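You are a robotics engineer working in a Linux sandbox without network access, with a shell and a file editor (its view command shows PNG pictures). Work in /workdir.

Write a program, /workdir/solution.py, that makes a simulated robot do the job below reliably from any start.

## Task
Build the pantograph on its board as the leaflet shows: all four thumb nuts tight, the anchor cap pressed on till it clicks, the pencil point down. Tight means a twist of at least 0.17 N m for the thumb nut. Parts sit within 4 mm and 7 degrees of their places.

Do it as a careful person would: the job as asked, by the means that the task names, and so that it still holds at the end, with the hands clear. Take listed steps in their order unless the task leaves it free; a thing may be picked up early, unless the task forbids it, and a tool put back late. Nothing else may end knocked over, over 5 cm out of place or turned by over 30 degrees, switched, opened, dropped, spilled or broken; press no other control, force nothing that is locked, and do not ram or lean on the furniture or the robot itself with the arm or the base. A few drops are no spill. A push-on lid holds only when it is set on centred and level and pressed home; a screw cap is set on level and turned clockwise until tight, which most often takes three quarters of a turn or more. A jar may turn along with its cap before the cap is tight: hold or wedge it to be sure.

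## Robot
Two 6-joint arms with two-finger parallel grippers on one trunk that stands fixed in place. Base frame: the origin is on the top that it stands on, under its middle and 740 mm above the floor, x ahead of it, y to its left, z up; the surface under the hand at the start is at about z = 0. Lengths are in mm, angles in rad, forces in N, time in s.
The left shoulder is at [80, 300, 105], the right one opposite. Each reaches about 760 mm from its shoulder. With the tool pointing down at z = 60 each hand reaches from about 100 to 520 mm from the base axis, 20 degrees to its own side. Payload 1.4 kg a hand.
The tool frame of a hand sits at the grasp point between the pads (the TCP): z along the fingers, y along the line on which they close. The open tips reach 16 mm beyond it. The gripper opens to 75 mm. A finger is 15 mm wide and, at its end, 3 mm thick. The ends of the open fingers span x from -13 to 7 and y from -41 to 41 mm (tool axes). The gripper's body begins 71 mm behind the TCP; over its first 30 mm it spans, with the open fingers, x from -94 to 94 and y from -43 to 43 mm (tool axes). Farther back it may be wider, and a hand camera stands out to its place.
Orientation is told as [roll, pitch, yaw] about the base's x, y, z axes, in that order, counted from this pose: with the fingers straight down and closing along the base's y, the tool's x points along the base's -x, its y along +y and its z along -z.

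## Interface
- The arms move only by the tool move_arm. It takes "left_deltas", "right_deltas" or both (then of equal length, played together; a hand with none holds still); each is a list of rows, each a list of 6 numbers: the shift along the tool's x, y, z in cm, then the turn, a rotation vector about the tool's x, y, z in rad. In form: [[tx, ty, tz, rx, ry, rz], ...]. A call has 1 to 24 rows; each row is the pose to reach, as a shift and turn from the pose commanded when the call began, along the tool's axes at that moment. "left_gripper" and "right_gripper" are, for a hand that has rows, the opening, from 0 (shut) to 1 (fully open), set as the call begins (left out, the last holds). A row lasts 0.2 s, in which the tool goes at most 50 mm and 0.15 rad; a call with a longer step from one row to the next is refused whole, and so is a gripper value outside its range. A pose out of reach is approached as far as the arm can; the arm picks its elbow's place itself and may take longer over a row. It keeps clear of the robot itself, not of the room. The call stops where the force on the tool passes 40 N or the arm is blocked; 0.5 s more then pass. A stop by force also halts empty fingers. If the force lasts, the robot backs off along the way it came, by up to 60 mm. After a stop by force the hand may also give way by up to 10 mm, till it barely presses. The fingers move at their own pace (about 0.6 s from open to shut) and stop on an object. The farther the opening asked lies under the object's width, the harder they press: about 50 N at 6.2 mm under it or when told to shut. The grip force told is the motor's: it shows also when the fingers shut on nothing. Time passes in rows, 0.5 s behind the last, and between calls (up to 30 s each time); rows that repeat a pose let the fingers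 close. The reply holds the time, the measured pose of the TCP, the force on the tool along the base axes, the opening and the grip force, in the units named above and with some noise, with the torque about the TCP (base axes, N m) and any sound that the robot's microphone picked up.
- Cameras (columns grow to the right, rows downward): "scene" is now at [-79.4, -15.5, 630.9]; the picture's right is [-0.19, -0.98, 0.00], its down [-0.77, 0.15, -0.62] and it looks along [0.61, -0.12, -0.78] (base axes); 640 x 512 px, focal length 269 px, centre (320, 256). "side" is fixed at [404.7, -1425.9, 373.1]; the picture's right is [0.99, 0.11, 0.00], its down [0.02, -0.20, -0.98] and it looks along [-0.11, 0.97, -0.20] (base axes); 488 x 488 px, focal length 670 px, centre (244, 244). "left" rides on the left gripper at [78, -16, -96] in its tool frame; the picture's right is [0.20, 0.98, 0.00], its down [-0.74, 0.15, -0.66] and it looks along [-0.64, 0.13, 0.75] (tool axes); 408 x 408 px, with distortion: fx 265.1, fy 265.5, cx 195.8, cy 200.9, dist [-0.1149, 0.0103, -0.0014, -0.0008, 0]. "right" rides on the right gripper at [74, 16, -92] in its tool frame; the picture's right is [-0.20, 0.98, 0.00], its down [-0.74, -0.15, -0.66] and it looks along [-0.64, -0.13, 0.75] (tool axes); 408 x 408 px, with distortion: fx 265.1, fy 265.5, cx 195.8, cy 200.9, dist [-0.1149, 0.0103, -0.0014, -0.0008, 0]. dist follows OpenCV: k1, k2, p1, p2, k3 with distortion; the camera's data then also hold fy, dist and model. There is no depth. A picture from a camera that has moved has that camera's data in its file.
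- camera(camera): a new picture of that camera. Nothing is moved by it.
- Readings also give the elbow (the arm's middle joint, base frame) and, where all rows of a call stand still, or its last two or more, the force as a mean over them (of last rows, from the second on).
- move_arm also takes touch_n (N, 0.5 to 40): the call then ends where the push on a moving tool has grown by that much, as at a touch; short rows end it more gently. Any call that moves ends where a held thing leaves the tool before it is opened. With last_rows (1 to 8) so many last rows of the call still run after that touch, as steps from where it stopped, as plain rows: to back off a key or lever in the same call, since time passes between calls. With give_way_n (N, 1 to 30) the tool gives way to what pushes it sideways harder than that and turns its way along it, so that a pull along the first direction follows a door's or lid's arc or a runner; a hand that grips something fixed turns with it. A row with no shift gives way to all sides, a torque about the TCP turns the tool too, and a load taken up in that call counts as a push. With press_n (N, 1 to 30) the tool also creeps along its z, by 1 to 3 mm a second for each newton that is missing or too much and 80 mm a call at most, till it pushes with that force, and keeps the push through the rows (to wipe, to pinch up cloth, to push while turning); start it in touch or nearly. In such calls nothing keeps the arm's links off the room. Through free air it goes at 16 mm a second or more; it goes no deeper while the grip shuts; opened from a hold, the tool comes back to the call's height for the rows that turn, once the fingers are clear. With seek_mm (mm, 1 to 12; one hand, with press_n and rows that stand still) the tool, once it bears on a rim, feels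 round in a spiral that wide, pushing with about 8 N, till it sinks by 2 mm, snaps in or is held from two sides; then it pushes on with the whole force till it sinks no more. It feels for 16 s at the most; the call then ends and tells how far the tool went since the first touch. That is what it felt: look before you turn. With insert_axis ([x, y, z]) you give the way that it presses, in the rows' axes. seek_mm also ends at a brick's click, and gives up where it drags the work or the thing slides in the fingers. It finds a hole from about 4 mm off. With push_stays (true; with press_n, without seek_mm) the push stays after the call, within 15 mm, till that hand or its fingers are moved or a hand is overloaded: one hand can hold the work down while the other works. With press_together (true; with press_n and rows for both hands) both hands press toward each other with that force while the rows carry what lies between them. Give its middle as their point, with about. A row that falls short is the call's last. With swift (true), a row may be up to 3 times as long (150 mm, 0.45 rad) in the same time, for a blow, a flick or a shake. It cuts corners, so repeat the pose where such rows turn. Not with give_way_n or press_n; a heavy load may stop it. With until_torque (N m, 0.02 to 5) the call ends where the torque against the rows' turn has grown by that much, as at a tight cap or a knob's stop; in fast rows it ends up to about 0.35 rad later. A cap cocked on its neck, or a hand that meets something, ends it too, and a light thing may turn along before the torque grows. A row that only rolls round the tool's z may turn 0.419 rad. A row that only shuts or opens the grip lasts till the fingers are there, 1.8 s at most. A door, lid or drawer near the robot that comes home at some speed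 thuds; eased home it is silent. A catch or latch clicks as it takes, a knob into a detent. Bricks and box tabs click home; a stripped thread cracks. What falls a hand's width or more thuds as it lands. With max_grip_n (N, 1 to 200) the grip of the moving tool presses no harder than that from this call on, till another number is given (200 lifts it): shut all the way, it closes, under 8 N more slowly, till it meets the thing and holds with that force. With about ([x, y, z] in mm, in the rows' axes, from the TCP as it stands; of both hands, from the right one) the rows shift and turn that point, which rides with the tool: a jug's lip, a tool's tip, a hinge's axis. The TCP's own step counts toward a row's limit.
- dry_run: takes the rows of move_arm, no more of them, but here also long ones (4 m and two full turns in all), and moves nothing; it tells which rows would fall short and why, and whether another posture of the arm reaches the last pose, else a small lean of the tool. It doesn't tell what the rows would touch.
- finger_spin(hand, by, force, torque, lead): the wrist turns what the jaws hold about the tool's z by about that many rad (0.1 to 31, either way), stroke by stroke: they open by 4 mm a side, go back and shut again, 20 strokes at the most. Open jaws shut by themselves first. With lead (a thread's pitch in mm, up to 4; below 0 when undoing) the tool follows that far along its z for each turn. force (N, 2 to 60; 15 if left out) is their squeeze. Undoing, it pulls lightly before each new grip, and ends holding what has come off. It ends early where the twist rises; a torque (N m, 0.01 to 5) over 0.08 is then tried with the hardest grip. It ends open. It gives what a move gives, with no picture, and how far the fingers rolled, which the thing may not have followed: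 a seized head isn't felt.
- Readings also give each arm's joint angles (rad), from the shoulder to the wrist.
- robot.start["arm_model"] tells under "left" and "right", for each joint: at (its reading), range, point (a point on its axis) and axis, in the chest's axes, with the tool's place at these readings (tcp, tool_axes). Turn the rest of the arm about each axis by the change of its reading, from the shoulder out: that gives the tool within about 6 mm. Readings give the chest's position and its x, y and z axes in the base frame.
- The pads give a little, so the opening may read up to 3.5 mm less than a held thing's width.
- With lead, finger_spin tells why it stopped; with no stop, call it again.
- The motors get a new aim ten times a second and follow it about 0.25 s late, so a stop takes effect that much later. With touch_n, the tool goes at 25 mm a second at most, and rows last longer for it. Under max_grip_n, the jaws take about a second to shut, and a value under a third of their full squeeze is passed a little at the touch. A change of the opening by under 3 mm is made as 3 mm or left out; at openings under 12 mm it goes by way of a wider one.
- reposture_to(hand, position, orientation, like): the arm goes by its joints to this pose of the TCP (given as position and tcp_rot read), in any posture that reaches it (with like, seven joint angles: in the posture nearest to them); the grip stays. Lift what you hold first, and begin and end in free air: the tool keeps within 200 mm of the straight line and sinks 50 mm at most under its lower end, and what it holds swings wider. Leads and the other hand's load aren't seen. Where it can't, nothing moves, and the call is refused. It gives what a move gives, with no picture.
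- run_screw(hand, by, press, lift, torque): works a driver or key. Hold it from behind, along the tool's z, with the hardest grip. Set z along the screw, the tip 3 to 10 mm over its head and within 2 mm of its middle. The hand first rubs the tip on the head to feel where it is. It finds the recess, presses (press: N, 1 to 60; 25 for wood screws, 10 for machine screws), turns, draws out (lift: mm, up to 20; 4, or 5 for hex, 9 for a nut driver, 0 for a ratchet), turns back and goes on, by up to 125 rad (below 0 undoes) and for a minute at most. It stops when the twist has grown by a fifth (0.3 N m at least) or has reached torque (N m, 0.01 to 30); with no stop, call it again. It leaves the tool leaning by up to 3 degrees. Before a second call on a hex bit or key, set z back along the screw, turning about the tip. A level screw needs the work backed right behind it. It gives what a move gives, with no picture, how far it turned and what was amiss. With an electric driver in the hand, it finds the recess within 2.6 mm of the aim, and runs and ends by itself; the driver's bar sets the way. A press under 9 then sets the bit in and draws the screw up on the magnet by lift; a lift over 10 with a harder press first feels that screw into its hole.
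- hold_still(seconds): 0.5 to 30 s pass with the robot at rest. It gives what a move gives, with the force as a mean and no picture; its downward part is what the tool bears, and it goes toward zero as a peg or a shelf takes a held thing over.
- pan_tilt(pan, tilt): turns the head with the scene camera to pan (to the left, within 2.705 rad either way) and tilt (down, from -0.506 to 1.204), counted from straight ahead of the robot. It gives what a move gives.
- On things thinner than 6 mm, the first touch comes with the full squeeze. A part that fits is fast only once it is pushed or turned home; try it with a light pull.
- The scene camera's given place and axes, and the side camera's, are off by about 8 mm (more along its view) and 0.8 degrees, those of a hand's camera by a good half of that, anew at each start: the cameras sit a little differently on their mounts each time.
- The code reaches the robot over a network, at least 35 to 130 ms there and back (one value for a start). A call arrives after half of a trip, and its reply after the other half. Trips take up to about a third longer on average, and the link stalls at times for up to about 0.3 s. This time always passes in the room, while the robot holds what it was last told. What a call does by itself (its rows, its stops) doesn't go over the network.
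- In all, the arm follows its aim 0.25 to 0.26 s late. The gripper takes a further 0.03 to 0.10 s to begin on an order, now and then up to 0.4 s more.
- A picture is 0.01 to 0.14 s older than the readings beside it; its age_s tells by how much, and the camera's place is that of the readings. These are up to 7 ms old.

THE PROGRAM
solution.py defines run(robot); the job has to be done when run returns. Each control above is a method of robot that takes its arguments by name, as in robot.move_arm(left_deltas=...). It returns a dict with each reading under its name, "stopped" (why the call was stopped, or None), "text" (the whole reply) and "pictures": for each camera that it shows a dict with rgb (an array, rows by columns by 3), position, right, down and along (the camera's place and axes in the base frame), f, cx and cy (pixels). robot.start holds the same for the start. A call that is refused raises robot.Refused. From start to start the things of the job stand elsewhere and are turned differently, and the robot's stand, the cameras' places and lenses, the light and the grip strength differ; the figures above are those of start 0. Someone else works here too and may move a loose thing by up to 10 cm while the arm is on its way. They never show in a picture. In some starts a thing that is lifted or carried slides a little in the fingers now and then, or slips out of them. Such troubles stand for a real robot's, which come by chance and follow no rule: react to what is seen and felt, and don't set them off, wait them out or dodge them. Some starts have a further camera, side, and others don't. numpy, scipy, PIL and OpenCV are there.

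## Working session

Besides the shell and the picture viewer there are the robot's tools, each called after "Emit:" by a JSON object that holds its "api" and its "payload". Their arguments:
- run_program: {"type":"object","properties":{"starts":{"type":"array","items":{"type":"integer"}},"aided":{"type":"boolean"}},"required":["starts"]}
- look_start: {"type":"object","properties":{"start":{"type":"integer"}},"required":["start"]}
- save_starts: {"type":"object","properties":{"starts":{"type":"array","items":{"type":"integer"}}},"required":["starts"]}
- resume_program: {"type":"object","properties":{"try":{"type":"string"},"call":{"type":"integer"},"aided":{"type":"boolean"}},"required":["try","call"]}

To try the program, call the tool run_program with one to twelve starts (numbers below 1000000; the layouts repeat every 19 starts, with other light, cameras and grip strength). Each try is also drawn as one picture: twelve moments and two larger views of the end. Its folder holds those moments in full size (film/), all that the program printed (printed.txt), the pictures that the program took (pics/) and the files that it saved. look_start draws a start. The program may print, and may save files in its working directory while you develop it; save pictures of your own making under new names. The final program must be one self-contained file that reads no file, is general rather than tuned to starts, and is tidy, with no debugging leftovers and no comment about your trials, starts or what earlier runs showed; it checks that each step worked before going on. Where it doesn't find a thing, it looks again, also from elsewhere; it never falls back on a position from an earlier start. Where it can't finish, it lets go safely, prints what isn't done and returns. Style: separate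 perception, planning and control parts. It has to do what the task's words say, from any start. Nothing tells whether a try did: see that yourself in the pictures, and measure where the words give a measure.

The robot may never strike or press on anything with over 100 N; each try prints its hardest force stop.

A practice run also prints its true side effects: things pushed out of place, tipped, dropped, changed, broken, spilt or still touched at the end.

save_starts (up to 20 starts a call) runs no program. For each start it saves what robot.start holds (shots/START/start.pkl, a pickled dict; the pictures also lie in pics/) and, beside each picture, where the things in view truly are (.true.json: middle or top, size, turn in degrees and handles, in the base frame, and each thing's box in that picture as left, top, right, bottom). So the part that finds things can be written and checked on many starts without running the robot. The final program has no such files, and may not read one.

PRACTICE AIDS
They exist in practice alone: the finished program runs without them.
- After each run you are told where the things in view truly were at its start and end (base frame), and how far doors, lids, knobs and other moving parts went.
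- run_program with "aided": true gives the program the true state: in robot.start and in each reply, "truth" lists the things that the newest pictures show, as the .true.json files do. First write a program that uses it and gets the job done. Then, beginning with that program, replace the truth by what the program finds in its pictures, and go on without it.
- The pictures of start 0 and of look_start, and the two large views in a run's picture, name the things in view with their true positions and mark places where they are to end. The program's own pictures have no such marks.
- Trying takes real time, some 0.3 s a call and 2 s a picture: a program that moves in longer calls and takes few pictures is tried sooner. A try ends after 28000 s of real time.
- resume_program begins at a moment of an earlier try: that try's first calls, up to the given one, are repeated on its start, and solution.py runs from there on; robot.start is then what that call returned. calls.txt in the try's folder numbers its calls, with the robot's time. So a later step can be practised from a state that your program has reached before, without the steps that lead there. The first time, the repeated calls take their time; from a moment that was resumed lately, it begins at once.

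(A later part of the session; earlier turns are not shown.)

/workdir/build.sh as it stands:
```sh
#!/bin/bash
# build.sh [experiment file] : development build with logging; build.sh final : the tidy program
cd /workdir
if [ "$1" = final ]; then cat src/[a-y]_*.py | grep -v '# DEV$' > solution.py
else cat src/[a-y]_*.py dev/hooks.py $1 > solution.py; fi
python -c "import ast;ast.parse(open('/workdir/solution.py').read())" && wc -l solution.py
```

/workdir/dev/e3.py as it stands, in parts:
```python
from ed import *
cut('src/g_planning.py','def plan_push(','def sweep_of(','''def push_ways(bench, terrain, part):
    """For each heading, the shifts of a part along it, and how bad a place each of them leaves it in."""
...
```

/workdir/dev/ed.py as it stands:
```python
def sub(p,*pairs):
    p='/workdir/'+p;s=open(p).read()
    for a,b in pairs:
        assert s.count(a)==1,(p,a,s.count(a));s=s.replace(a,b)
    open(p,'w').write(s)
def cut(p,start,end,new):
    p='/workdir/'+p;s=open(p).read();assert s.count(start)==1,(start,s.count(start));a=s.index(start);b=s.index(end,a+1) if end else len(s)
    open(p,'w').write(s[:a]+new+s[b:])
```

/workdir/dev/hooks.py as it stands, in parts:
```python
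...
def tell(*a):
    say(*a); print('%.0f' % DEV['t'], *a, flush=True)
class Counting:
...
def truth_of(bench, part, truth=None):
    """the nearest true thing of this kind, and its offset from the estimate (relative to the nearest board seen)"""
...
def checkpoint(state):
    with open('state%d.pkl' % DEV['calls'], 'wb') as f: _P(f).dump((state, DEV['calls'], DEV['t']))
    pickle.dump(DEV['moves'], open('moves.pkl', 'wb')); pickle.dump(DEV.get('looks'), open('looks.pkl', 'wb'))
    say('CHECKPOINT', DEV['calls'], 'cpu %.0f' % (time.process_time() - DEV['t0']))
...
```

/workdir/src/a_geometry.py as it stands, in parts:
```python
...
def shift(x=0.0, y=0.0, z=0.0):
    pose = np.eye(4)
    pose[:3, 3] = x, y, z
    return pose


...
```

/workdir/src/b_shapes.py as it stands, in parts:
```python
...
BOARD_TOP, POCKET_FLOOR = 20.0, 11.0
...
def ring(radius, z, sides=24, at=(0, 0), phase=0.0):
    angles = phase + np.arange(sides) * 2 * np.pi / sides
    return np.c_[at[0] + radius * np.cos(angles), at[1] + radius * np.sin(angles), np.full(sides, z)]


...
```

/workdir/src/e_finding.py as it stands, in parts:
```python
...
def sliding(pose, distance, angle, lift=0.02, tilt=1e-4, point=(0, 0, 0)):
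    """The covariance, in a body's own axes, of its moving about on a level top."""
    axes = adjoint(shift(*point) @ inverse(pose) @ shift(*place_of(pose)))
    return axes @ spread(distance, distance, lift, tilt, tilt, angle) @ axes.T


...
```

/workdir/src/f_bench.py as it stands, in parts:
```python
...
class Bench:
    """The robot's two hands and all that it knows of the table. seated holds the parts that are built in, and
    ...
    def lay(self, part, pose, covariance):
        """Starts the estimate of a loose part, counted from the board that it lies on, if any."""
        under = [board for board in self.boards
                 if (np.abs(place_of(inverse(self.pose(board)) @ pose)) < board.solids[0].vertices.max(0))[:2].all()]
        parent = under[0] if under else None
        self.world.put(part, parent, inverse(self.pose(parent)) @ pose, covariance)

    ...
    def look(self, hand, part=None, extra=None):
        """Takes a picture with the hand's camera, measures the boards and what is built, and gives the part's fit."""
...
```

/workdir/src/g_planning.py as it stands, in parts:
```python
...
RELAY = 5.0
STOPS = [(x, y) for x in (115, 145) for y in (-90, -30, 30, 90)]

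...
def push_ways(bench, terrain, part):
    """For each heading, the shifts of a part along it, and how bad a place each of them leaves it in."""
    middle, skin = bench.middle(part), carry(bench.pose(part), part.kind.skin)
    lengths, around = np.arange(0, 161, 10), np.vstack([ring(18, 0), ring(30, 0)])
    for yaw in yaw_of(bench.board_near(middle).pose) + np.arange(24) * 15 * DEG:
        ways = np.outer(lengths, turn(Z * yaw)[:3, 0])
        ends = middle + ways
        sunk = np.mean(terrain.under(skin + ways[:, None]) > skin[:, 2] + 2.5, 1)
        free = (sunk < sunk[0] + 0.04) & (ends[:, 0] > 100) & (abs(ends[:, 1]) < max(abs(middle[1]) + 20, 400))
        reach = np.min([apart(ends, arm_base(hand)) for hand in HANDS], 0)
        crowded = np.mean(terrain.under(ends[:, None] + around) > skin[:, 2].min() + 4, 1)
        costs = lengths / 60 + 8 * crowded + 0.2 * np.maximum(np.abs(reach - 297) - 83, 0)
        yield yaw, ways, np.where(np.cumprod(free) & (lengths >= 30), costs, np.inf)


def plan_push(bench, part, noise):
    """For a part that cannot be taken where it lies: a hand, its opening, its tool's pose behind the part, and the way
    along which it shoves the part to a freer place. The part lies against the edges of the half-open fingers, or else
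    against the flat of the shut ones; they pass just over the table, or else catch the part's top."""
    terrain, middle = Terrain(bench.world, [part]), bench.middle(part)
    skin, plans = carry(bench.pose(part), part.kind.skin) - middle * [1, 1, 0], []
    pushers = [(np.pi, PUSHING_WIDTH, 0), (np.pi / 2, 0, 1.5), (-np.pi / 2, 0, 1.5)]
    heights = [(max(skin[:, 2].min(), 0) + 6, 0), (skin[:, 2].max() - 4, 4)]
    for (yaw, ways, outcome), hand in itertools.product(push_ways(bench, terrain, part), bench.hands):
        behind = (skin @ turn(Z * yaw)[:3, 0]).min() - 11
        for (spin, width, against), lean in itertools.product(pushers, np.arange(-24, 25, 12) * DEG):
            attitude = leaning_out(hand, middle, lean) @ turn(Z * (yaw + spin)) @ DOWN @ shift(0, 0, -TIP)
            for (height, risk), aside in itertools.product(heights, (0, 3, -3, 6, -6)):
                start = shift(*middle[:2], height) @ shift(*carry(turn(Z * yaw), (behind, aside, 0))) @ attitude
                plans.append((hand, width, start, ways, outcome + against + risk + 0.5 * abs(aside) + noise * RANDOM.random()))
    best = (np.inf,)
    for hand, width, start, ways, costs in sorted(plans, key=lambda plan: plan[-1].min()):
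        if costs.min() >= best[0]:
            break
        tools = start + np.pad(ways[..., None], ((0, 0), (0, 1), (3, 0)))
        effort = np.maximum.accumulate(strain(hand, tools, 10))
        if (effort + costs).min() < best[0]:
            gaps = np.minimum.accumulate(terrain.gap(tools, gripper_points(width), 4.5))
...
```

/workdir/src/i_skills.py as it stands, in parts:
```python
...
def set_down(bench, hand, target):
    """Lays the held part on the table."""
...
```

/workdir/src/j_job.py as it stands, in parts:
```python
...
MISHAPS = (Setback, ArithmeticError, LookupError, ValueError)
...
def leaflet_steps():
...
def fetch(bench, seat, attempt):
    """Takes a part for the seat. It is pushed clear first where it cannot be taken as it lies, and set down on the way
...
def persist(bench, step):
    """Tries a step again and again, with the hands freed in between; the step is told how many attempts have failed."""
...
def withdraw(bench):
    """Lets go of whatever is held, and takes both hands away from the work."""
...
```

```bash
cd /workdir/dev; cat > e4.py <<'E'
from ed import *
sub('src/g_planning.py',
("""    heights = [(max(skin[:, 2].min(), 0) + 6, 0), (skin[:, 2].max() - 4, 4)]
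""","""    heights = [(max(skin[:, 2].min(), 0) + 6, 0), (skin[:, 2].max() - 4, np.where(PUSH_LENGTHS > 40, np.inf, 5))]
"""),
("    lengths, around = np.arange(0, 161, 10), np.vstack([ring(18, 0), ring(30, 0)])\n","    around = np.vstack([ring(18, 0), ring(30, 0)])\n"),
("np.outer(lengths, turn","np.outer(PUSH_LENGTHS, turn"),("costs = lengths / 60","costs = PUSH_LENGTHS / 60"),("(lengths >= 30), costs","(PUSH_LENGTHS >= 30), costs"),
("STOPS = [","PUSH_LENGTHS = np.arange(0, 161, 10)\nSTOPS = ["),
("0.5 * abs(aside) + noise","0.3 * abs(aside) + noise"),
("or else catch the part's top.","or else topple it by its top."))
E
python e4.py; python q4.py | grep -A2 ' inf$' | grep -v '^--' | cut -c1-200 | grep -v "^   [03] .* [0-9.]*[0-9]$"
cat > ../exp/f4.py <<'E'
def run(robot):
    robot = Counting(robot)
    bench, steps = Bench(robot), leaflet_steps()
    bench.steps = steps
    persist(bench, functools.partial(prepare, bench)); checkpoint(bench)
    def job(seat, attempt):
        if not any(h.held for h in bench.hands): fetch(bench, seat, attempt)
        hand = seat.transfer.hand; part = hand.held; t = seat.transfer.target
        place = shift(0, 25, 0) @ shift(0, 0, BOARD_TOP - t[2, 3]) @ t
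        set_down(bench, hand, place)
        bench.lay(part, place, sliding(place, 2, 0.01)); bench.seated.append(part); bench.look(hand)
        tell('GOT', seat.name[-3:], attempt, truth_of(bench, part).split('low')[1])
    for seat in steps[8:13]:
        seat.guide = None
        try: persist(bench, functools.partial(job, seat))
        except MISHAPS as m: tell('GAVE UP', m)
        checkpoint(bench)
    withdraw(bench); checkpoint(bench)
E
cd ..; ./build.sh exp/f4.py
```

```text
   3 [ 238. -292.] 53 1 inf
      PUSH thumb nut cost 10.6 right width 12.0 from [ 230.08 -291.74   12.37] tip [ -7.6  -22.63   6.  ] z [ 0.  0. -1.] by [ 3.49 49.88  0.  ]
       1.2s after inf
   3 [ 241. -293.] 90 1 inf
      PUSH thumb nut cost 11.7 right width 12.0 from [ 231.77 -291.86   12.1 ] tip [ -7.6  -22.63   6.  ] z [ 0.  0. -1.] by [ 4.19 59.85  0.  ]
       1.3s after inf
   3 [ 227. -292.] 90 0 inf
      PUSH thumb nut cost 14.7 right width 12.0 from [ 236.76 -292.21   12.1 ] tip [ -1.61 -23.04  20.2 ] z [ 0.  0. -1.] by [ 2.79 39.9   0.  ]
       3.1s after inf
   3 [ 231. -382.] 53 1 inf
      PUSH thumb nut cost 11.9 right width 12.0 from [ 223.8  -381.52   12.37] tip [ -7.6  -22.63   6.  ] z [ 0.  0. -1.] by [  9.77 139.66   0.  ]
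       1.4s after inf
   3 [ 235. -382.] 90 1 inf
      PUSH thumb nut cost 13.9 right width 12.0 from [ 225.49 -381.64   12.1 ] tip [ -7.6  -22.63   6.  ] z [ 0.  0. -1.] by [ 10.46 149.63   0.  ]
       3.2s after inf
   3 [ 221. -381.] 90 0 inf
      PUSH thumb nut cost 15.5 right width 12.0 from [ 230.48 -381.99   12.1 ] tip [17.16 14.92 20.2 ] z [ 0.  0. -1.] by [-22.64 -19.68   0.  ]
       4.5s after 1.3835737955725822
   3 [ 190. -208.] 53 1 inf
      PUSH thumb nut cost 17.8 right width 12.0 from [ 182.52 -208.69   12.37] tip [ -1.38 -23.25  20.74] z [-0.17 -0.12 -0.98] by [-2.79 39.9   0.  ]
       3.2s after 5.0394943779476975
   3 [ 194. -208.] 90 1 inf
      PUSH thumb nut cost 18.3 right width 12.0 from [ 184.21 -208.58   12.1 ] tip [ 13.27 -19.67  20.2 ] z [ 0.  0. -1.] by [-22.37  33.16   0.  ]
       2.6s after 3.8272614487206003
   3 [ 180. -209.] 90 0 inf
      PUSH thumb nut cost 17.7 right width 12.0 from [ 189.2  -208.23   12.1 ] tip [ 10.6  -21.58  20.2 ] z [ 0.  0. -1.] by [-13.02  37.82   0.  ]
       2.9s after 4.916843265938446
   3 [ 196. -298.] 53 1 inf
      PUSH thumb nut cost 24.3 right width 12.0 from [ 188.8  -298.48   12.37] tip [ -4.37 -23.46   6.  ] z [-0.21 -0.   -0.98] by [-2.79 39.9   0.  ]
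       3.4s after inf
   3 [ 200. -298.] 90 1 inf
      PUSH thumb nut cost 26.8 right width 12.0 from [ 190.49 -298.36   12.1 ] tip [-7.6  22.63 20.2 ] z [-0.21 -0.   -0.98] by [  2.79 -39.9    0.  ]
       6.0s after inf
   3 [ 186. -299.] 90 0 inf
      PUSH thumb nut cost 31.1 right width 0 from [ 195.48 -298.01   12.1 ] tip [17.47  6.02 20.2 ] z [-0.21 -0.   -0.98] by [-28.37  -9.77   0.  ]
       9.5s after inf
   3 [ 203. -388.] 53 1 inf
      PUSH thumb nut cost 19.6 right width 12.0 from [ 195.08 -388.26   12.37] tip [18.94 12.78 20.74] z [ 0.  0. -1.] by [-24.87 -16.78   0.  ]
       2.6s after 1.5775202326646962
   3 [ 206. -387.] 90 1 inf
      PUSH thumb nut cost 20.2 right width 12.0 from [ 196.77 -388.14   12.1 ] tip [18.43 12.43 20.2 ] z [ 0.  0. -1.] by [-24.87 -16.78   0.  ]
       4.2s after 2.9563322894797164
   3 [ 192. -388.] 90 0 inf
      PUSH thumb nut cost 18.9 right width 12.0 from [ 201.76 -387.79   12.1 ] tip [17.37 11.71 20.2 ] z [ 0.  0. -1.] by [-24.87 -16.78   0.  ]
       2.6s after 5.136929756798175
   3 [ 168. -230.] 53 1 inf
      PUSH thumb nut cost 26.7 right width 12.0 from [ 160.76 -228.81   12.37] tip [ 14.8  -18.28  20.74] z [-0.17 -0.12 -0.98] by [-25.17  31.09   0.  ]
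       5.8s after inf
   3 [ 172. -230.] 90 1 inf
      PUSH thumb nut cost 34.9 right width 0 from [ 162.45 -228.98   12.1 ] tip [17.67 14.31 20.2 ] z [-0.33 -0.23 -0.91] by [-23.31 -18.88   0.  ]
       11.9s after inf
   3 [ 158. -229.] 90 0 inf
      PUSH thumb nut cost 33.7 right width 0 from [ 167.42 -229.51   12.1 ] tip [17.67 14.31 20.2 ] z [-0.17 -0.11 -0.98] by [-23.31 -18.88   0.  ]
       8.9s after inf
   0 [ 189. -266.] 53 1 inf
      PUSH thumb nut cost 22.1 right width 0 from [ 187.75 -273.37   12.37] tip [-23.29  -0.57  20.74] z [-0.4  -0.08 -0.91] by [39.78 -4.18  0.  ]
       5.3s after 2.2805695251371034
   0 [ 189. -262.] 90 1 inf
      PUSH thumb nut cost 22.7 right width 0 from [ 187.93 -271.68   12.1 ] tip [-22.97   2.41  20.2 ] z [-0.4  -0.09 -0.91] by [39.78 -4.18  0.  ]
       4.3s after 3.286811290917422
   0 [ 187. -276.] 90 0 inf
      PUSH thumb nut cost 32.5 right width 0 from [ 188.45 -266.71   12.1 ] tip [21.68  9.65 20.2 ] z [-0.2  -0.05 -0.98] by [-27.41 -12.2    0.  ]
       8.3s after inf
2526 solution.py
```

```bash
cd /workdir; sed -i 's/shift(0, 25, 0) @/shift(-25, 0, 0) @/' exp/f4.py; ./build.sh exp/f4.py
```

```text
2526 solution.py
```

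Emit:
{"api": "run_program", "payload": {"starts": [2,3,8,9,12,14,15,16], "aided": true}}

```text
start 2: the program ran to its end; ended at 687 s after 328 calls; force stops 2, the hardest at 40 N; side effects: none; picture: runs/033_start2/film.png
truly, at the start (base frame, mm): pantograph board middle [326.0, 139.0, 23.0], turned -90.0 degrees; pivot middle [307.0, -121.0, 34.0], turned -100.0 degrees; pivot middle [297.0, -177.0, 34.0], turned -100.0 degrees; pivot middle [448.0, -208.0, 21.0], turned 86.0 degrees; tracer pivot middle [450.0, -255.0, 21.0], turned 115.0 degrees; plain long bar middle [408.0, 462.0, 30.0], turned -95.0 degrees; socket bar middle [353.0, 467.0, 37.0], turned -95.0 degrees; short bar middle [297.0, 472.0, 30.0], turned -95.0 degrees; short bar middle [241.0, 476.0, 30.0], turned -95.0 degrees; thick pencil middle [357.0, -245.0, 44.0], turned -100.0 degrees; thumb nut middle [197.0, -93.0, 25.0], turned 173.0 degrees; thumb nut middle [354.0, -142.0, 25.0], turned 137.0 degrees; thumb nut middle [343.0, -349.0, 12.0], turned -10.0 degrees; thumb nut middle [262.0, -283.0, 25.0], turned -56.0 degrees; anchor cap middle [467.0, -181.0, 9.0], turned 51.0 degrees; bar board middle [325.0, 469.0, 13.0], turned -95.0 degrees
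truly, at the end (base frame, mm): pantograph board middle [326.0, 139.0, 23.0], turned -90.0 degrees; pivot middle [307.0, -121.0, 34.0], turned -100.0 degrees; pivot middle [297.0, -177.0, 34.0], turned -100.0 degrees; pivot middle [448.0, -208.0, 21.0], turned 86.0 degrees; tracer pivot middle [450.0, -255.0, 21.0], turned 115.0 degrees; plain long bar middle [408.0, 462.0, 30.0], turned -95.0 degrees; socket bar middle [353.0, 467.0, 37.0], turned -95.0 degrees; short bar middle [297.0, 472.0, 30.0], turned -95.0 degrees; short bar middle [241.0, 476.0, 30.0], turned -95.0 degrees; thick pencil middle [357.0, -245.0, 44.0], turned -100.0 degrees; thumb nut middle [304.0, 206.0, 27.0], turned -45.0 degrees; thumb nut middle [374.0, 140.0, 27.0], turned -124.0 degrees; thumb nut middle [304.0, 72.0, 27.0], turned -110.0 degrees; thumb nut middle [237.0, 141.0, 27.0], turned -120.0 degrees; anchor cap middle [234.0, 275.0, 29.0], turned 169.0 degrees; blue drape middle [315.0, 713.0, 18.0], its own corners [[281.0, 726.0, 1.0], [216.0, 653.0, 19.0], [374.0, 701.0, 1.0], [335.0, 797.0, 1.0]], 28% lying open
111 GOT nut 0  20.0/20.0 tilt 0/0
181 SETBACK the left arm was stopped: stopped in row 2 (left hand): the force on the tool passed its limit at 40 N (the re
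317 GOT nut 1  20.0/20.0 tilt 0/0
449 GOT nut 0  20.0/20.0 tilt 0/0
502 GOT nut 0  20.0/20.0 tilt 0/0
618 SETBACK the left arm was stopped: stopped in row 2 (left hand): the force on the tool passed its limit at 40 N (the re
680 GOT cap 1  20.0/20.0 tilt 0/0

start 3: the program ran to its end; ended at 815 s after 392 calls; force stops 3, the hardest at 40 N; side effects: none; picture: runs/033_start3/film.png
truly, at the start (base frame, mm): pantograph board middle [280.0, 183.0, 23.0], turned -87.0 degrees; pivot middle [304.0, -69.0, 34.0], turned -96.0 degrees; pivot middle [409.0, -215.0, 21.0], turned 145.0 degrees; pivot middle [293.0, -180.0, 34.0], turned -96.0 degrees; tracer pivot middle [287.0, -236.0, 34.0], turned -96.0 degrees; plain long bar middle [369.0, 540.0, 30.0], turned -87.0 degrees; socket bar middle [313.0, 537.0, 37.0], turned -87.0 degrees; short bar middle [257.0, 533.0, 30.0], turned -87.0 degrees; short bar middle [202.0, 530.0, 30.0], turned -87.0 degrees; thick pencil middle [363.0, -188.0, 44.0], turned -96.0 degrees; thumb nut middle [238.0, -41.0, 25.0], turned 129.0 degrees; thumb nut middle [253.0, -167.0, 25.0], turned -90.0 degrees; thumb nut middle [349.0, -274.0, 25.0], turned -152.0 degrees; thumb nut middle [202.0, -273.0, 11.0], turned 179.0 degrees; anchor cap middle [250.0, -281.0, 9.0], turned 56.0 degrees; leaflet middle [546.0, 186.0, 133.0], turned -86.0 degrees
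truly, at the end (base frame, mm): pantograph board middle [280.0, 183.0, 23.0], turned -87.0 degrees; pivot middle [304.0, -69.0, 34.0], turned -96.0 degrees; pivot middle [409.0, -215.0, 21.0], turned 145.0 degrees; pivot middle [293.0, -180.0, 34.0], turned -96.0 degrees; tracer pivot middle [287.0, -236.0, 34.0], turned -96.0 degrees; plain long bar middle [369.0, 540.0, 30.0], turned -87.0 degrees; socket bar middle [313.0, 537.0, 37.0], turned -87.0 degrees; short bar middle [257.0, 533.0, 30.0], turned -87.0 degrees; short bar middle [202.0, 530.0, 30.0], turned -87.0 degrees; thick pencil middle [363.0, -188.0, 44.0], turned -96.0 degrees; thumb nut middle [264.0, 118.0, 27.0], turned -123.0 degrees; thumb nut middle [196.0, 183.0, 27.0], turned -80.0 degrees; thumb nut middle [275.0, 229.0, 27.0], turned 69.0 degrees; thumb nut middle [325.0, 194.0, 27.0], turned -44.0 degrees; anchor cap middle [182.0, 315.0, 29.0], turned -122.0 degrees; bar board middle [285.0, 535.0, 13.0], turned -87.0 degrees
172 SETBACK the left arm was stopped: stopped in row 2 (left hand): the force on the tool passed its limit at 40 N (the re
274 GOT nut 1  20.0/20.0 tilt 0/0
313 SETBACK the left arm was stopped: stopped in row 2 (left hand): the force on the tool passed its limit at 40 N (the re
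486 SETBACK the left arm was stopped: stopped in row 2 (left hand): the force on the tool passed its limit at 40 N (the re
590 GOT nut 2  20.0/20.0 tilt 0/0
632 GOT nut 0  20.0/20.0 tilt 0/0
673 GOT nut 0  20.0/20.0 tilt 0/0
803 GOT cap 0  20.0/20.0 tilt 0/0

start 8: the program ran to its end; ended at 565 s after 268 calls; force stops 0; side effects: none; picture: runs/033_start8/film.png
truly, at the start (base frame, mm): pantograph board middle [356.0, 82.0, 23.0], turned -87.0 degrees; pivot middle [380.0, -151.0, 34.0], turned -90.0 degrees; pivot middle [380.0, -207.0, 34.0], turned -90.0 degrees; pivot middle [500.0, -271.0, 21.0], turned 109.0 degrees; tracer pivot middle [426.0, -366.0, 21.0], turned 155.0 degrees; plain long bar middle [448.0, 427.0, 30.0], turned -86.0 degrees; socket bar middle [392.0, 423.0, 37.0], turned -86.0 degrees; short bar middle [337.0, 419.0, 30.0], turned -86.0 degrees; short bar middle [281.0, 416.0, 30.0], turned -86.0 degrees; thick pencil middle [451.0, -264.0, 44.0], turned -90.0 degrees; thumb nut middle [228.0, -132.0, 7.0], turned 119.0 degrees; thumb nut middle [283.0, -344.0, 25.0], turned 172.0 degrees; thumb nut middle [304.0, -207.0, 25.0], turned -172.0 degrees; thumb nut middle [497.0, -350.0, 10.0], turned 171.0 degrees; anchor cap middle [478.0, -204.0, 27.0], turned -176.0 degrees; pivot board middle [375.0, -235.0, 20.0], turned -90.0 degrees
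truly, at the end (base frame, mm): pantograph board middle [356.0, 82.0, 23.0], turned -87.0 degrees; pivot middle [380.0, -151.0, 34.0], turned -90.0 degrees; pivot middle [380.0, -207.0, 34.0], turned -90.0 degrees; pivot middle [500.0, -271.0, 21.0], turned 109.0 degrees; tracer pivot middle [426.0, -366.0, 21.0], turned 155.0 degrees; plain long bar middle [448.0, 427.0, 30.0], turned -86.0 degrees; socket bar middle [392.0, 423.0, 37.0], turned -86.0 degrees; short bar middle [337.0, 419.0, 30.0], turned -86.0 degrees; short bar middle [281.0, 416.0, 30.0], turned -86.0 degrees; thick pencil middle [449.0, -263.0, 44.0], turned -90.0 degrees; thumb nut middle [269.0, 77.0, 27.0], turned -48.0 degrees; thumb nut middle [403.0, 86.0, 27.0], turned -46.0 degrees; thumb nut middle [330.0, 148.0, 27.0], turned -55.0 degrees; thumb nut middle [341.0, 14.0, 27.0], turned -61.0 degrees; anchor cap middle [261.0, 212.0, 29.0], turned -115.0 degrees; blue drape middle [365.0, 663.0, 18.0], its own corners [[331.0, 676.0, 1.0], [266.0, 603.0, 19.0], [424.0, 651.0, 1.0], [385.0, 747.0, 1.0]], 28% lying open
85 SETBACK the right arm was stopped: stopped in row 5 (right hand): the held thing left the tool; the commanded pose is 
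159 GOT nut 1  20.0/20.0 tilt 0/0
268 GOT nut 0  20.0/20.0 tilt 0/0
328 GOT nut 0  20.0/20.0 tilt 0/0
368 SETBACK the thumb nut is no longer where it was
485 GOT nut 1  20.0/20.0 tilt 0/0
549 GOT cap 0  20.0/20.0 tilt 0/0

start 9: the program ran to its end; ended at 573 s after 279 calls; force stops 0; side effects: none; picture: runs/033_start9/film.png
truly, at the start (base frame, mm): pantograph board middle [329.0, 131.0, 23.0], turned -89.0 degrees; pivot middle [385.0, -93.0, 34.0], turned -91.0 degrees; pivot middle [384.0, -149.0, 34.0], turned -91.0 degrees; pivot middle [435.0, -312.0, 21.0], turned -115.0 degrees; tracer pivot middle [480.0, -319.0, 21.0], turned 111.0 degrees; plain long bar middle [427.0, 490.0, 30.0], turned -81.0 degrees; socket bar middle [372.0, 481.0, 37.0], turned -81.0 degrees; short bar middle [317.0, 472.0, 30.0], turned -81.0 degrees; short bar middle [262.0, 463.0, 30.0], turned -81.0 degrees; thick pencil middle [453.0, -207.0, 44.0], turned -91.0 degrees; thumb nut middle [426.0, -109.0, 25.0], turned 55.0 degrees; thumb nut middle [256.0, -287.0, 11.0], turned -119.0 degrees; thumb nut middle [377.0, -308.0, 11.0], turned 87.0 degrees; thumb nut middle [477.0, -269.0, 25.0], turned -110.0 degrees; anchor cap middle [302.0, -214.0, 27.0], turned -160.0 degrees; bar board middle [345.0, 476.0, 13.0], turned -81.0 degrees
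truly, at the end (base frame, mm): pantograph board middle [329.0, 131.0, 23.0], turned -89.0 degrees; pivot middle [385.0, -94.0, 34.0], turned -91.0 degrees; pivot middle [384.0, -149.0, 34.0], turned -91.0 degrees; pivot middle [435.0, -312.0, 21.0], turned -115.0 degrees; tracer pivot middle [480.0, -319.0, 21.0], turned 111.0 degrees; plain long bar middle [427.0, 490.0, 30.0], turned -81.0 degrees; socket bar middle [372.0, 481.0, 37.0], turned -81.0 degrees; short bar middle [317.0, 472.0, 30.0], turned -81.0 degrees; short bar middle [262.0, 463.0, 30.0], turned -81.0 degrees; thick pencil middle [453.0, -208.0, 44.0], turned -91.0 degrees; thumb nut middle [377.0, 133.0, 27.0], turned 160.0 degrees; thumb nut middle [310.0, 66.0, 27.0], turned 38.0 degrees; thumb nut middle [243.0, 129.0, 27.0], turned 128.0 degrees; thumb nut middle [303.0, 205.0, 27.0], turned 67.0 degrees; anchor cap middle [238.0, 265.0, 29.0], turned -63.0 degrees; bar board middle [345.0, 476.0, 13.0], turned -81.0 degrees
171 GOT nut 0  20.0/20.0 tilt 0/0
246 GOT nut 0  20.0/20.0 tilt 0/0
341 GOT nut 0  20.0/20.0 tilt 0/0
418 SETBACK the right arm was stopped: out of reach
467 GOT nut 1  20.0/20.0 tilt 0/0
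565 GOT cap 0  20.0/20.0 tilt 0/0

start 12: the program ran to its end; ended at 784 s after 389 calls; force stops 1, the hardest at 40 N; side effects: none; picture: runs/033_start12/film.png
truly, at the start (base frame, mm): pantograph board middle [346.0, -67.0, 23.0], turned -90.0 degrees; pivot middle [356.0, -306.0, 34.0], turned -94.0 degrees; pivot middle [280.0, -520.0, 21.0], turned -69.0 degrees; pivot middle [348.0, -418.0, 34.0], turned -94.0 degrees; tracer pivot middle [345.0, -474.0, 34.0], turned -94.0 degrees; plain long bar middle [427.0, 270.0, 30.0], turned -80.0 degrees; socket bar middle [372.0, 261.0, 37.0], turned -80.0 degrees; short bar middle [317.0, 251.0, 30.0], turned -80.0 degrees; short bar middle [262.0, 242.0, 30.0], turned -80.0 degrees; thick pencil middle [419.0, -423.0, 44.0], turned -94.0 degrees; thumb nut middle [233.0, -303.0, 12.0], turned -92.0 degrees; thumb nut middle [457.0, -513.0, 11.0], turned -68.0 degrees; thumb nut middle [250.0, -414.0, 25.0], turned 46.0 degrees; thumb nut middle [296.0, -475.0, 25.0], turned -70.0 degrees; anchor cap middle [394.0, -347.0, 27.0], turned 99.0 degrees; bar board middle [344.0, 256.0, 13.0], turned -80.0 degrees
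truly, at the end (base frame, mm): pantograph board middle [346.0, -67.0, 23.0], turned -90.0 degrees; pivot middle [356.0, -307.0, 34.0], turned -94.0 degrees; pivot middle [280.0, -520.0, 21.0], turned -69.0 degrees; pivot middle [348.0, -418.0, 34.0], turned -94.0 degrees; tracer pivot middle [345.0, -474.0, 34.0], turned -94.0 degrees; plain long bar middle [427.0, 270.0, 30.0], turned -80.0 degrees; socket bar middle [372.0, 261.0, 37.0], turned -80.0 degrees; short bar middle [317.0, 251.0, 30.0], turned -80.0 degrees; short bar middle [262.0, 242.0, 30.0], turned -80.0 degrees; thick pencil middle [418.0, -424.0, 44.0], turned -94.0 degrees; thumb nut middle [334.0, -134.0, 27.0], turned 103.0 degrees; thumb nut middle [260.0, -68.0, 27.0], turned 98.0 degrees; thumb nut middle [326.0, -2.0, 27.0], turned -148.0 degrees; thumb nut middle [394.0, -66.0, 27.0], turned 52.0 degrees; anchor cap middle [253.0, 69.0, 29.0], turned 79.0 degrees; blue drape middle [365.0, 513.0, 18.0], its own corners [[331.0, 526.0, 1.0], [266.0, 453.0, 19.0], [424.0, 501.0, 1.0], [385.0, 597.0, 1.0]], 28% lying open
103 GOT nut 0  20.0/20.0 tilt 0/0
124 SETBACK the thumb nut is no longer where it was
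173 GOT nut 1  20.0/20.0 tilt 0/0
274 SETBACK the right arm was stopped: stopped in row 2 (right hand): the force on the tool passed its limit at 40 N (the 
683 GOT nut 1  20.0/20.0 tilt 0/0
729 GOT nut 0  20.0/20.0 tilt 0/0
773 GOT cap 0  20.0/20.0 tilt 0/0

start 14: the program ran to its end; ended at 800 s after 351 calls; force stops 0; side effects: none; picture: runs/033_start14/film.png
truly, at the start (base frame, mm): pantograph board middle [301.0, 25.0, 23.0], turned -93.0 degrees; pivot middle [316.0, -200.0, 34.0], turned -87.0 degrees; pivot middle [450.0, -350.0, 21.0], turned -38.0 degrees; pivot middle [267.0, -420.0, 21.0], turned -161.0 degrees; tracer pivot middle [387.0, -414.0, 21.0], turned 17.0 degrees; plain long bar middle [378.0, 371.0, 30.0], turned -87.0 degrees; socket bar middle [322.0, 369.0, 37.0], turned -87.0 degrees; short bar middle [266.0, 366.0, 30.0], turned -87.0 degrees; short bar middle [210.0, 364.0, 30.0], turned -87.0 degrees; thick pencil middle [391.0, -309.0, 44.0], turned -87.0 degrees; thumb nut middle [194.0, -201.0, 12.0], turned -87.0 degrees; thumb nut middle [201.0, -397.0, 11.0], turned -45.0 degrees; thumb nut middle [256.0, -277.0, 25.0], turned 25.0 degrees; thumb nut middle [382.0, -266.0, 25.0], turned -88.0 degrees; anchor cap middle [345.0, -365.0, 27.0], turned 112.0 degrees; pivot board middle [315.0, -284.0, 20.0], turned -87.0 degrees
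truly, at the end (base frame, mm): pantograph board middle [301.0, 25.0, 23.0], turned -93.0 degrees; pivot middle [317.0, -201.0, 34.0], turned -87.0 degrees; pivot middle [450.0, -350.0, 21.0], turned -38.0 degrees; pivot middle [267.0, -420.0, 21.0], turned -161.0 degrees; tracer pivot middle [387.0, -414.0, 21.0], turned 17.0 degrees; plain long bar middle [378.0, 371.0, 30.0], turned -87.0 degrees; socket bar middle [322.0, 369.0, 37.0], turned -87.0 degrees; short bar middle [266.0, 366.0, 30.0], turned -87.0 degrees; short bar middle [210.0, 364.0, 30.0], turned -87.0 degrees; thick pencil middle [391.0, -309.0, 44.0], turned -87.0 degrees; thumb nut middle [214.0, 29.0, 27.0], turned -70.0 degrees; thumb nut middle [267.0, -51.0, 27.0], turned -19.0 degrees; thumb nut middle [285.0, 94.0, 27.0], turned 145.0 degrees; thumb nut middle [346.0, 24.0, 27.0], turned -28.0 degrees; anchor cap middle [217.0, 158.0, 29.0], turned 91.0 degrees; blue drape middle [315.0, 613.0, 18.0], its own corners [[281.0, 626.0, 1.0], [216.0, 553.0, 19.0], [374.0, 601.0, 1.0], [335.0, 697.0, 1.0]], 28% lying open
115 GOT nut 0  20.0/20.0 tilt 0/0
170 GOT nut 0  20.0/20.0 tilt 0/0
420 GOT nut 0  20.0/20.0 tilt 0/0
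736 GOT nut 0  20.0/20.0 tilt 0/0
783 GOT cap 0  20.0/20.0 tilt 0/0

start 15: the program ran to its end; ended at 1103 s after 534 calls; force stops 1, the hardest at 40 N; side effects: none; picture: runs/033_start15/film.png
truly, at the start (base frame, mm): pantograph board middle [349.0, 130.0, 23.0], turned -84.0 degrees; pivot middle [373.0, -116.0, 34.0], turned -95.0 degrees; pivot middle [480.0, -240.0, 21.0], turned -56.0 degrees; pivot middle [363.0, -227.0, 34.0], turned -95.0 degrees; tracer pivot middle [358.0, -283.0, 34.0], turned -95.0 degrees; plain long bar middle [437.0, 482.0, 30.0], turned -82.0 degrees; socket bar middle [382.0, 474.0, 37.0], turned -82.0 degrees; short bar middle [326.0, 466.0, 30.0], turned -82.0 degrees; short bar middle [271.0, 458.0, 30.0], turned -82.0 degrees; thick pencil middle [433.0, -234.0, 44.0], turned -95.0 degrees; thumb nut middle [316.0, -88.0, 25.0], turned -144.0 degrees; thumb nut middle [438.0, -147.0, 25.0], turned 53.0 degrees; thumb nut middle [263.0, -227.0, 25.0], turned 149.0 degrees; thumb nut middle [483.0, -195.0, 7.0], turned -114.0 degrees; anchor cap middle [239.0, -320.0, 9.0], turned 167.0 degrees; bar board middle [354.0, 470.0, 13.0], turned -82.0 degrees
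truly, at the end (base frame, mm): pantograph board middle [349.0, 130.0, 23.0], turned -84.0 degrees; pivot middle [373.0, -116.0, 34.0], turned -95.0 degrees; pivot middle [480.0, -240.0, 21.0], turned -56.0 degrees; pivot middle [363.0, -227.0, 34.0], turned -95.0 degrees; tracer pivot middle [357.0, -283.0, 34.0], turned -95.0 degrees; plain long bar middle [437.0, 482.0, 30.0], turned -82.0 degrees; socket bar middle [382.0, 474.0, 37.0], turned -82.0 degrees; short bar middle [326.0, 466.0, 30.0], turned -82.0 degrees; short bar middle [271.0, 458.0, 30.0], turned -82.0 degrees; thick pencil middle [433.0, -234.0, 44.0], turned -95.0 degrees; thumb nut middle [317.0, 202.0, 27.0], turned 73.0 degrees; thumb nut middle [337.0, 63.0, 27.0], turned 100.0 degrees; thumb nut middle [392.0, 139.0, 27.0], turned -14.0 degrees; thumb nut middle [261.0, 123.0, 27.0], turned 144.0 degrees; anchor cap middle [171.0, -342.0, 9.0], turned -133.0 degrees; bar board middle [354.0, 470.0, 13.0], turned -82.0 degrees
137 GOT nut 0  20.0/20.0 tilt 0/0
255 GOT nut 0  20.0/20.0 tilt 0/0
308 GOT nut 0  20.0/20.0 tilt 0/0
427 SETBACK the left arm was stopped: stopped in row 2 (left hand): the force on the tool passed its limit at 40 N (the re
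484 GOT nut 1  20.0/20.0 tilt 0/0
500 SETBACK a place cannot be looked at
602 SETBACK the anchor cap is not found
703 SETBACK the anchor cap is not found
802 SETBACK the anchor cap is not found
900 SETBACK the anchor cap is not found
998 SETBACK the anchor cap is not found
1096 SETBACK the anchor cap is not found
1096 GAVE UP the anchor cap is not found

start 16: the program ran to its end; ended at 458 s after 229 calls; force stops 1, the hardest at 40 N; side effects: none; picture: runs/033_start16/film.png
truly, at the start (base frame, mm): pantograph board middle [286.0, -16.0, 23.0], turned -88.0 degrees; pivot middle [259.0, -265.0, 34.0], turned -90.0 degrees; pivot middle [376.0, -320.0, 21.0], turned -43.0 degrees; pivot middle [259.0, -377.0, 34.0], turned -90.0 degrees; tracer pivot middle [260.0, -433.0, 34.0], turned -90.0 degrees; plain long bar middle [340.0, 298.0, 30.0], turned -94.0 degrees; socket bar middle [284.0, 302.0, 37.0], turned -94.0 degrees; short bar middle [228.0, 307.0, 30.0], turned -94.0 degrees; short bar middle [172.0, 311.0, 30.0], turned -94.0 degrees; thick pencil middle [330.0, -377.0, 44.0], turned -90.0 degrees; thumb nut middle [302.0, -238.0, 25.0], turned 140.0 degrees; thumb nut middle [223.0, -349.0, 25.0], turned 91.0 degrees; thumb nut middle [376.0, -365.0, 9.0], turned -82.0 degrees; thumb nut middle [222.0, -484.0, 7.0], turned -166.0 degrees; anchor cap middle [316.0, -538.0, 9.0], turned -119.0 degrees; bar board middle [256.0, 305.0, 13.0], turned -94.0 degrees
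truly, at the end (base frame, mm): pantograph board middle [286.0, -16.0, 23.0], turned -88.0 degrees; pivot middle [259.0, -265.0, 34.0], turned -90.0 degrees; pivot middle [376.0, -320.0, 21.0], turned -43.0 degrees; pivot middle [259.0, -377.0, 34.0], turned -90.0 degrees; tracer pivot middle [260.0, -433.0, 34.0], turned -90.0 degrees; plain long bar middle [340.0, 298.0, 30.0], turned -94.0 degrees; socket bar middle [284.0, 302.0, 37.0], turned -94.0 degrees; short bar middle [228.0, 307.0, 30.0], turned -94.0 degrees; short bar middle [172.0, 311.0, 30.0], turned -94.0 degrees; thick pencil middle [330.0, -377.0, 44.0], turned -90.0 degrees; thumb nut middle [332.0, -14.0, 27.0], turned -86.0 degrees; thumb nut middle [262.0, 50.0, 27.0], turned -157.0 degrees; thumb nut middle [267.0, -82.0, 27.0], turned 143.0 degrees; thumb nut middle [199.0, -19.0, 27.0], turned -173.0 degrees; anchor cap middle [189.0, 121.0, 29.0], turned -95.0 degrees; blue drape middle [265.0, 563.0, 18.0], its own corners [[231.0, 576.0, 1.0], [166.0, 503.0, 19.0], [324.0, 551.0, 1.0], [285.0, 647.0, 1.0]], 28% lying open
102 GOT nut 0  20.0/20.0 tilt 0/0
142 SETBACK the right arm was stopped: stopped in row 2 (right hand): the force on the tool passed its limit at 40 N (the 
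213 GOT nut 1  34.0/20.0 tilt 0/0
318 GOT nut 0  20.0/20.0 tilt 0/0
387 GOT nut 0  20.0/20.0 tilt 0/0
442 GOT cap 0  20.0/20.0 tilt 0/0
```

```bash
cd /workdir/dev; ./lg 033_2 150 200 'xxxx' 260 | cut -c1-260
```

```text
 156.0 c63 look 63 l: thumb_nut 52 q0.64 d0.2/311; pivot_board 41 q0.95 d1.1/2; thumb_nut 52 q0.89 d1.3/11
 158.1 c65 look 65 l: pivot_board 36 q0.92 d0.8/2; thumb_nut 52 q0.72 d0.3/4
 160.4 c67 look 67 l: pivot_board 34 q0.92 d0.8/1; thumb_nut 50 q0.80 d0.1/3
 165.3 c72 look 72 l: pivot_board 34 q0.88 d0.4/1; thumb_nut 50 q0.79 d0.1/2
 165.3 c72 before grip true-est [ 0.3 -0.9] low 18.0/18.0 tilt 0/0
 167.6 c74 gripped 23.4 51.1
 167.6 c74 in hand [-0.38 -0.27 0.65 0.81 3.96 -0.86]
 169.6 c76 look 76 l: pivot_board 34 q0.91 d0.6/1; thumb_nut 31 q0.94 d1.2/5
 169.6 c76 grip check [-0.86 0.05 0.3 2.08 0.61 -3.82] true-est [ 0.4 -1.5] low 38.0/38.0 tilt 0/0
 174.7 c78 look 78 l: board 59 q0.67 d0.6/2; board 108 q0.77 d0.7/1; board 108 q0.77 d0.8/1; thumb_nut 49 q0.85 d0.3/1; thumb_nut 29 q0.70 d1.0/1
 174.7 c78 grip check [-0.61 -0.04 0.44 0.11 -0.7 -0.42] true-est [1.3 2.1] low 40.0/40.8 tilt 1/1
 180.2 c80 set down true-est [0.8 1.9] low 20.0/19.9 tilt 1/1
 181.1 c81 STOPPED .1]
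 181.1 c81 SETBACK the left arm was stopped: stopped in row 2 (left hand): the force on the tool passed its limit at 40 N (the re
 199.7 c90 look 90 r: pivot_board 61 q0.91 d0.9/3
 199.7 c90 guesses 12 False 0.84 S0 z18 [((0.71), 0.86)] | 0.80 u7 z22 [((0.72), 0.88)] | 0.80 u4 z20 [((0.73), 0.88)] | 0.78 u128 z19 [((0.72), 0.84)]
```

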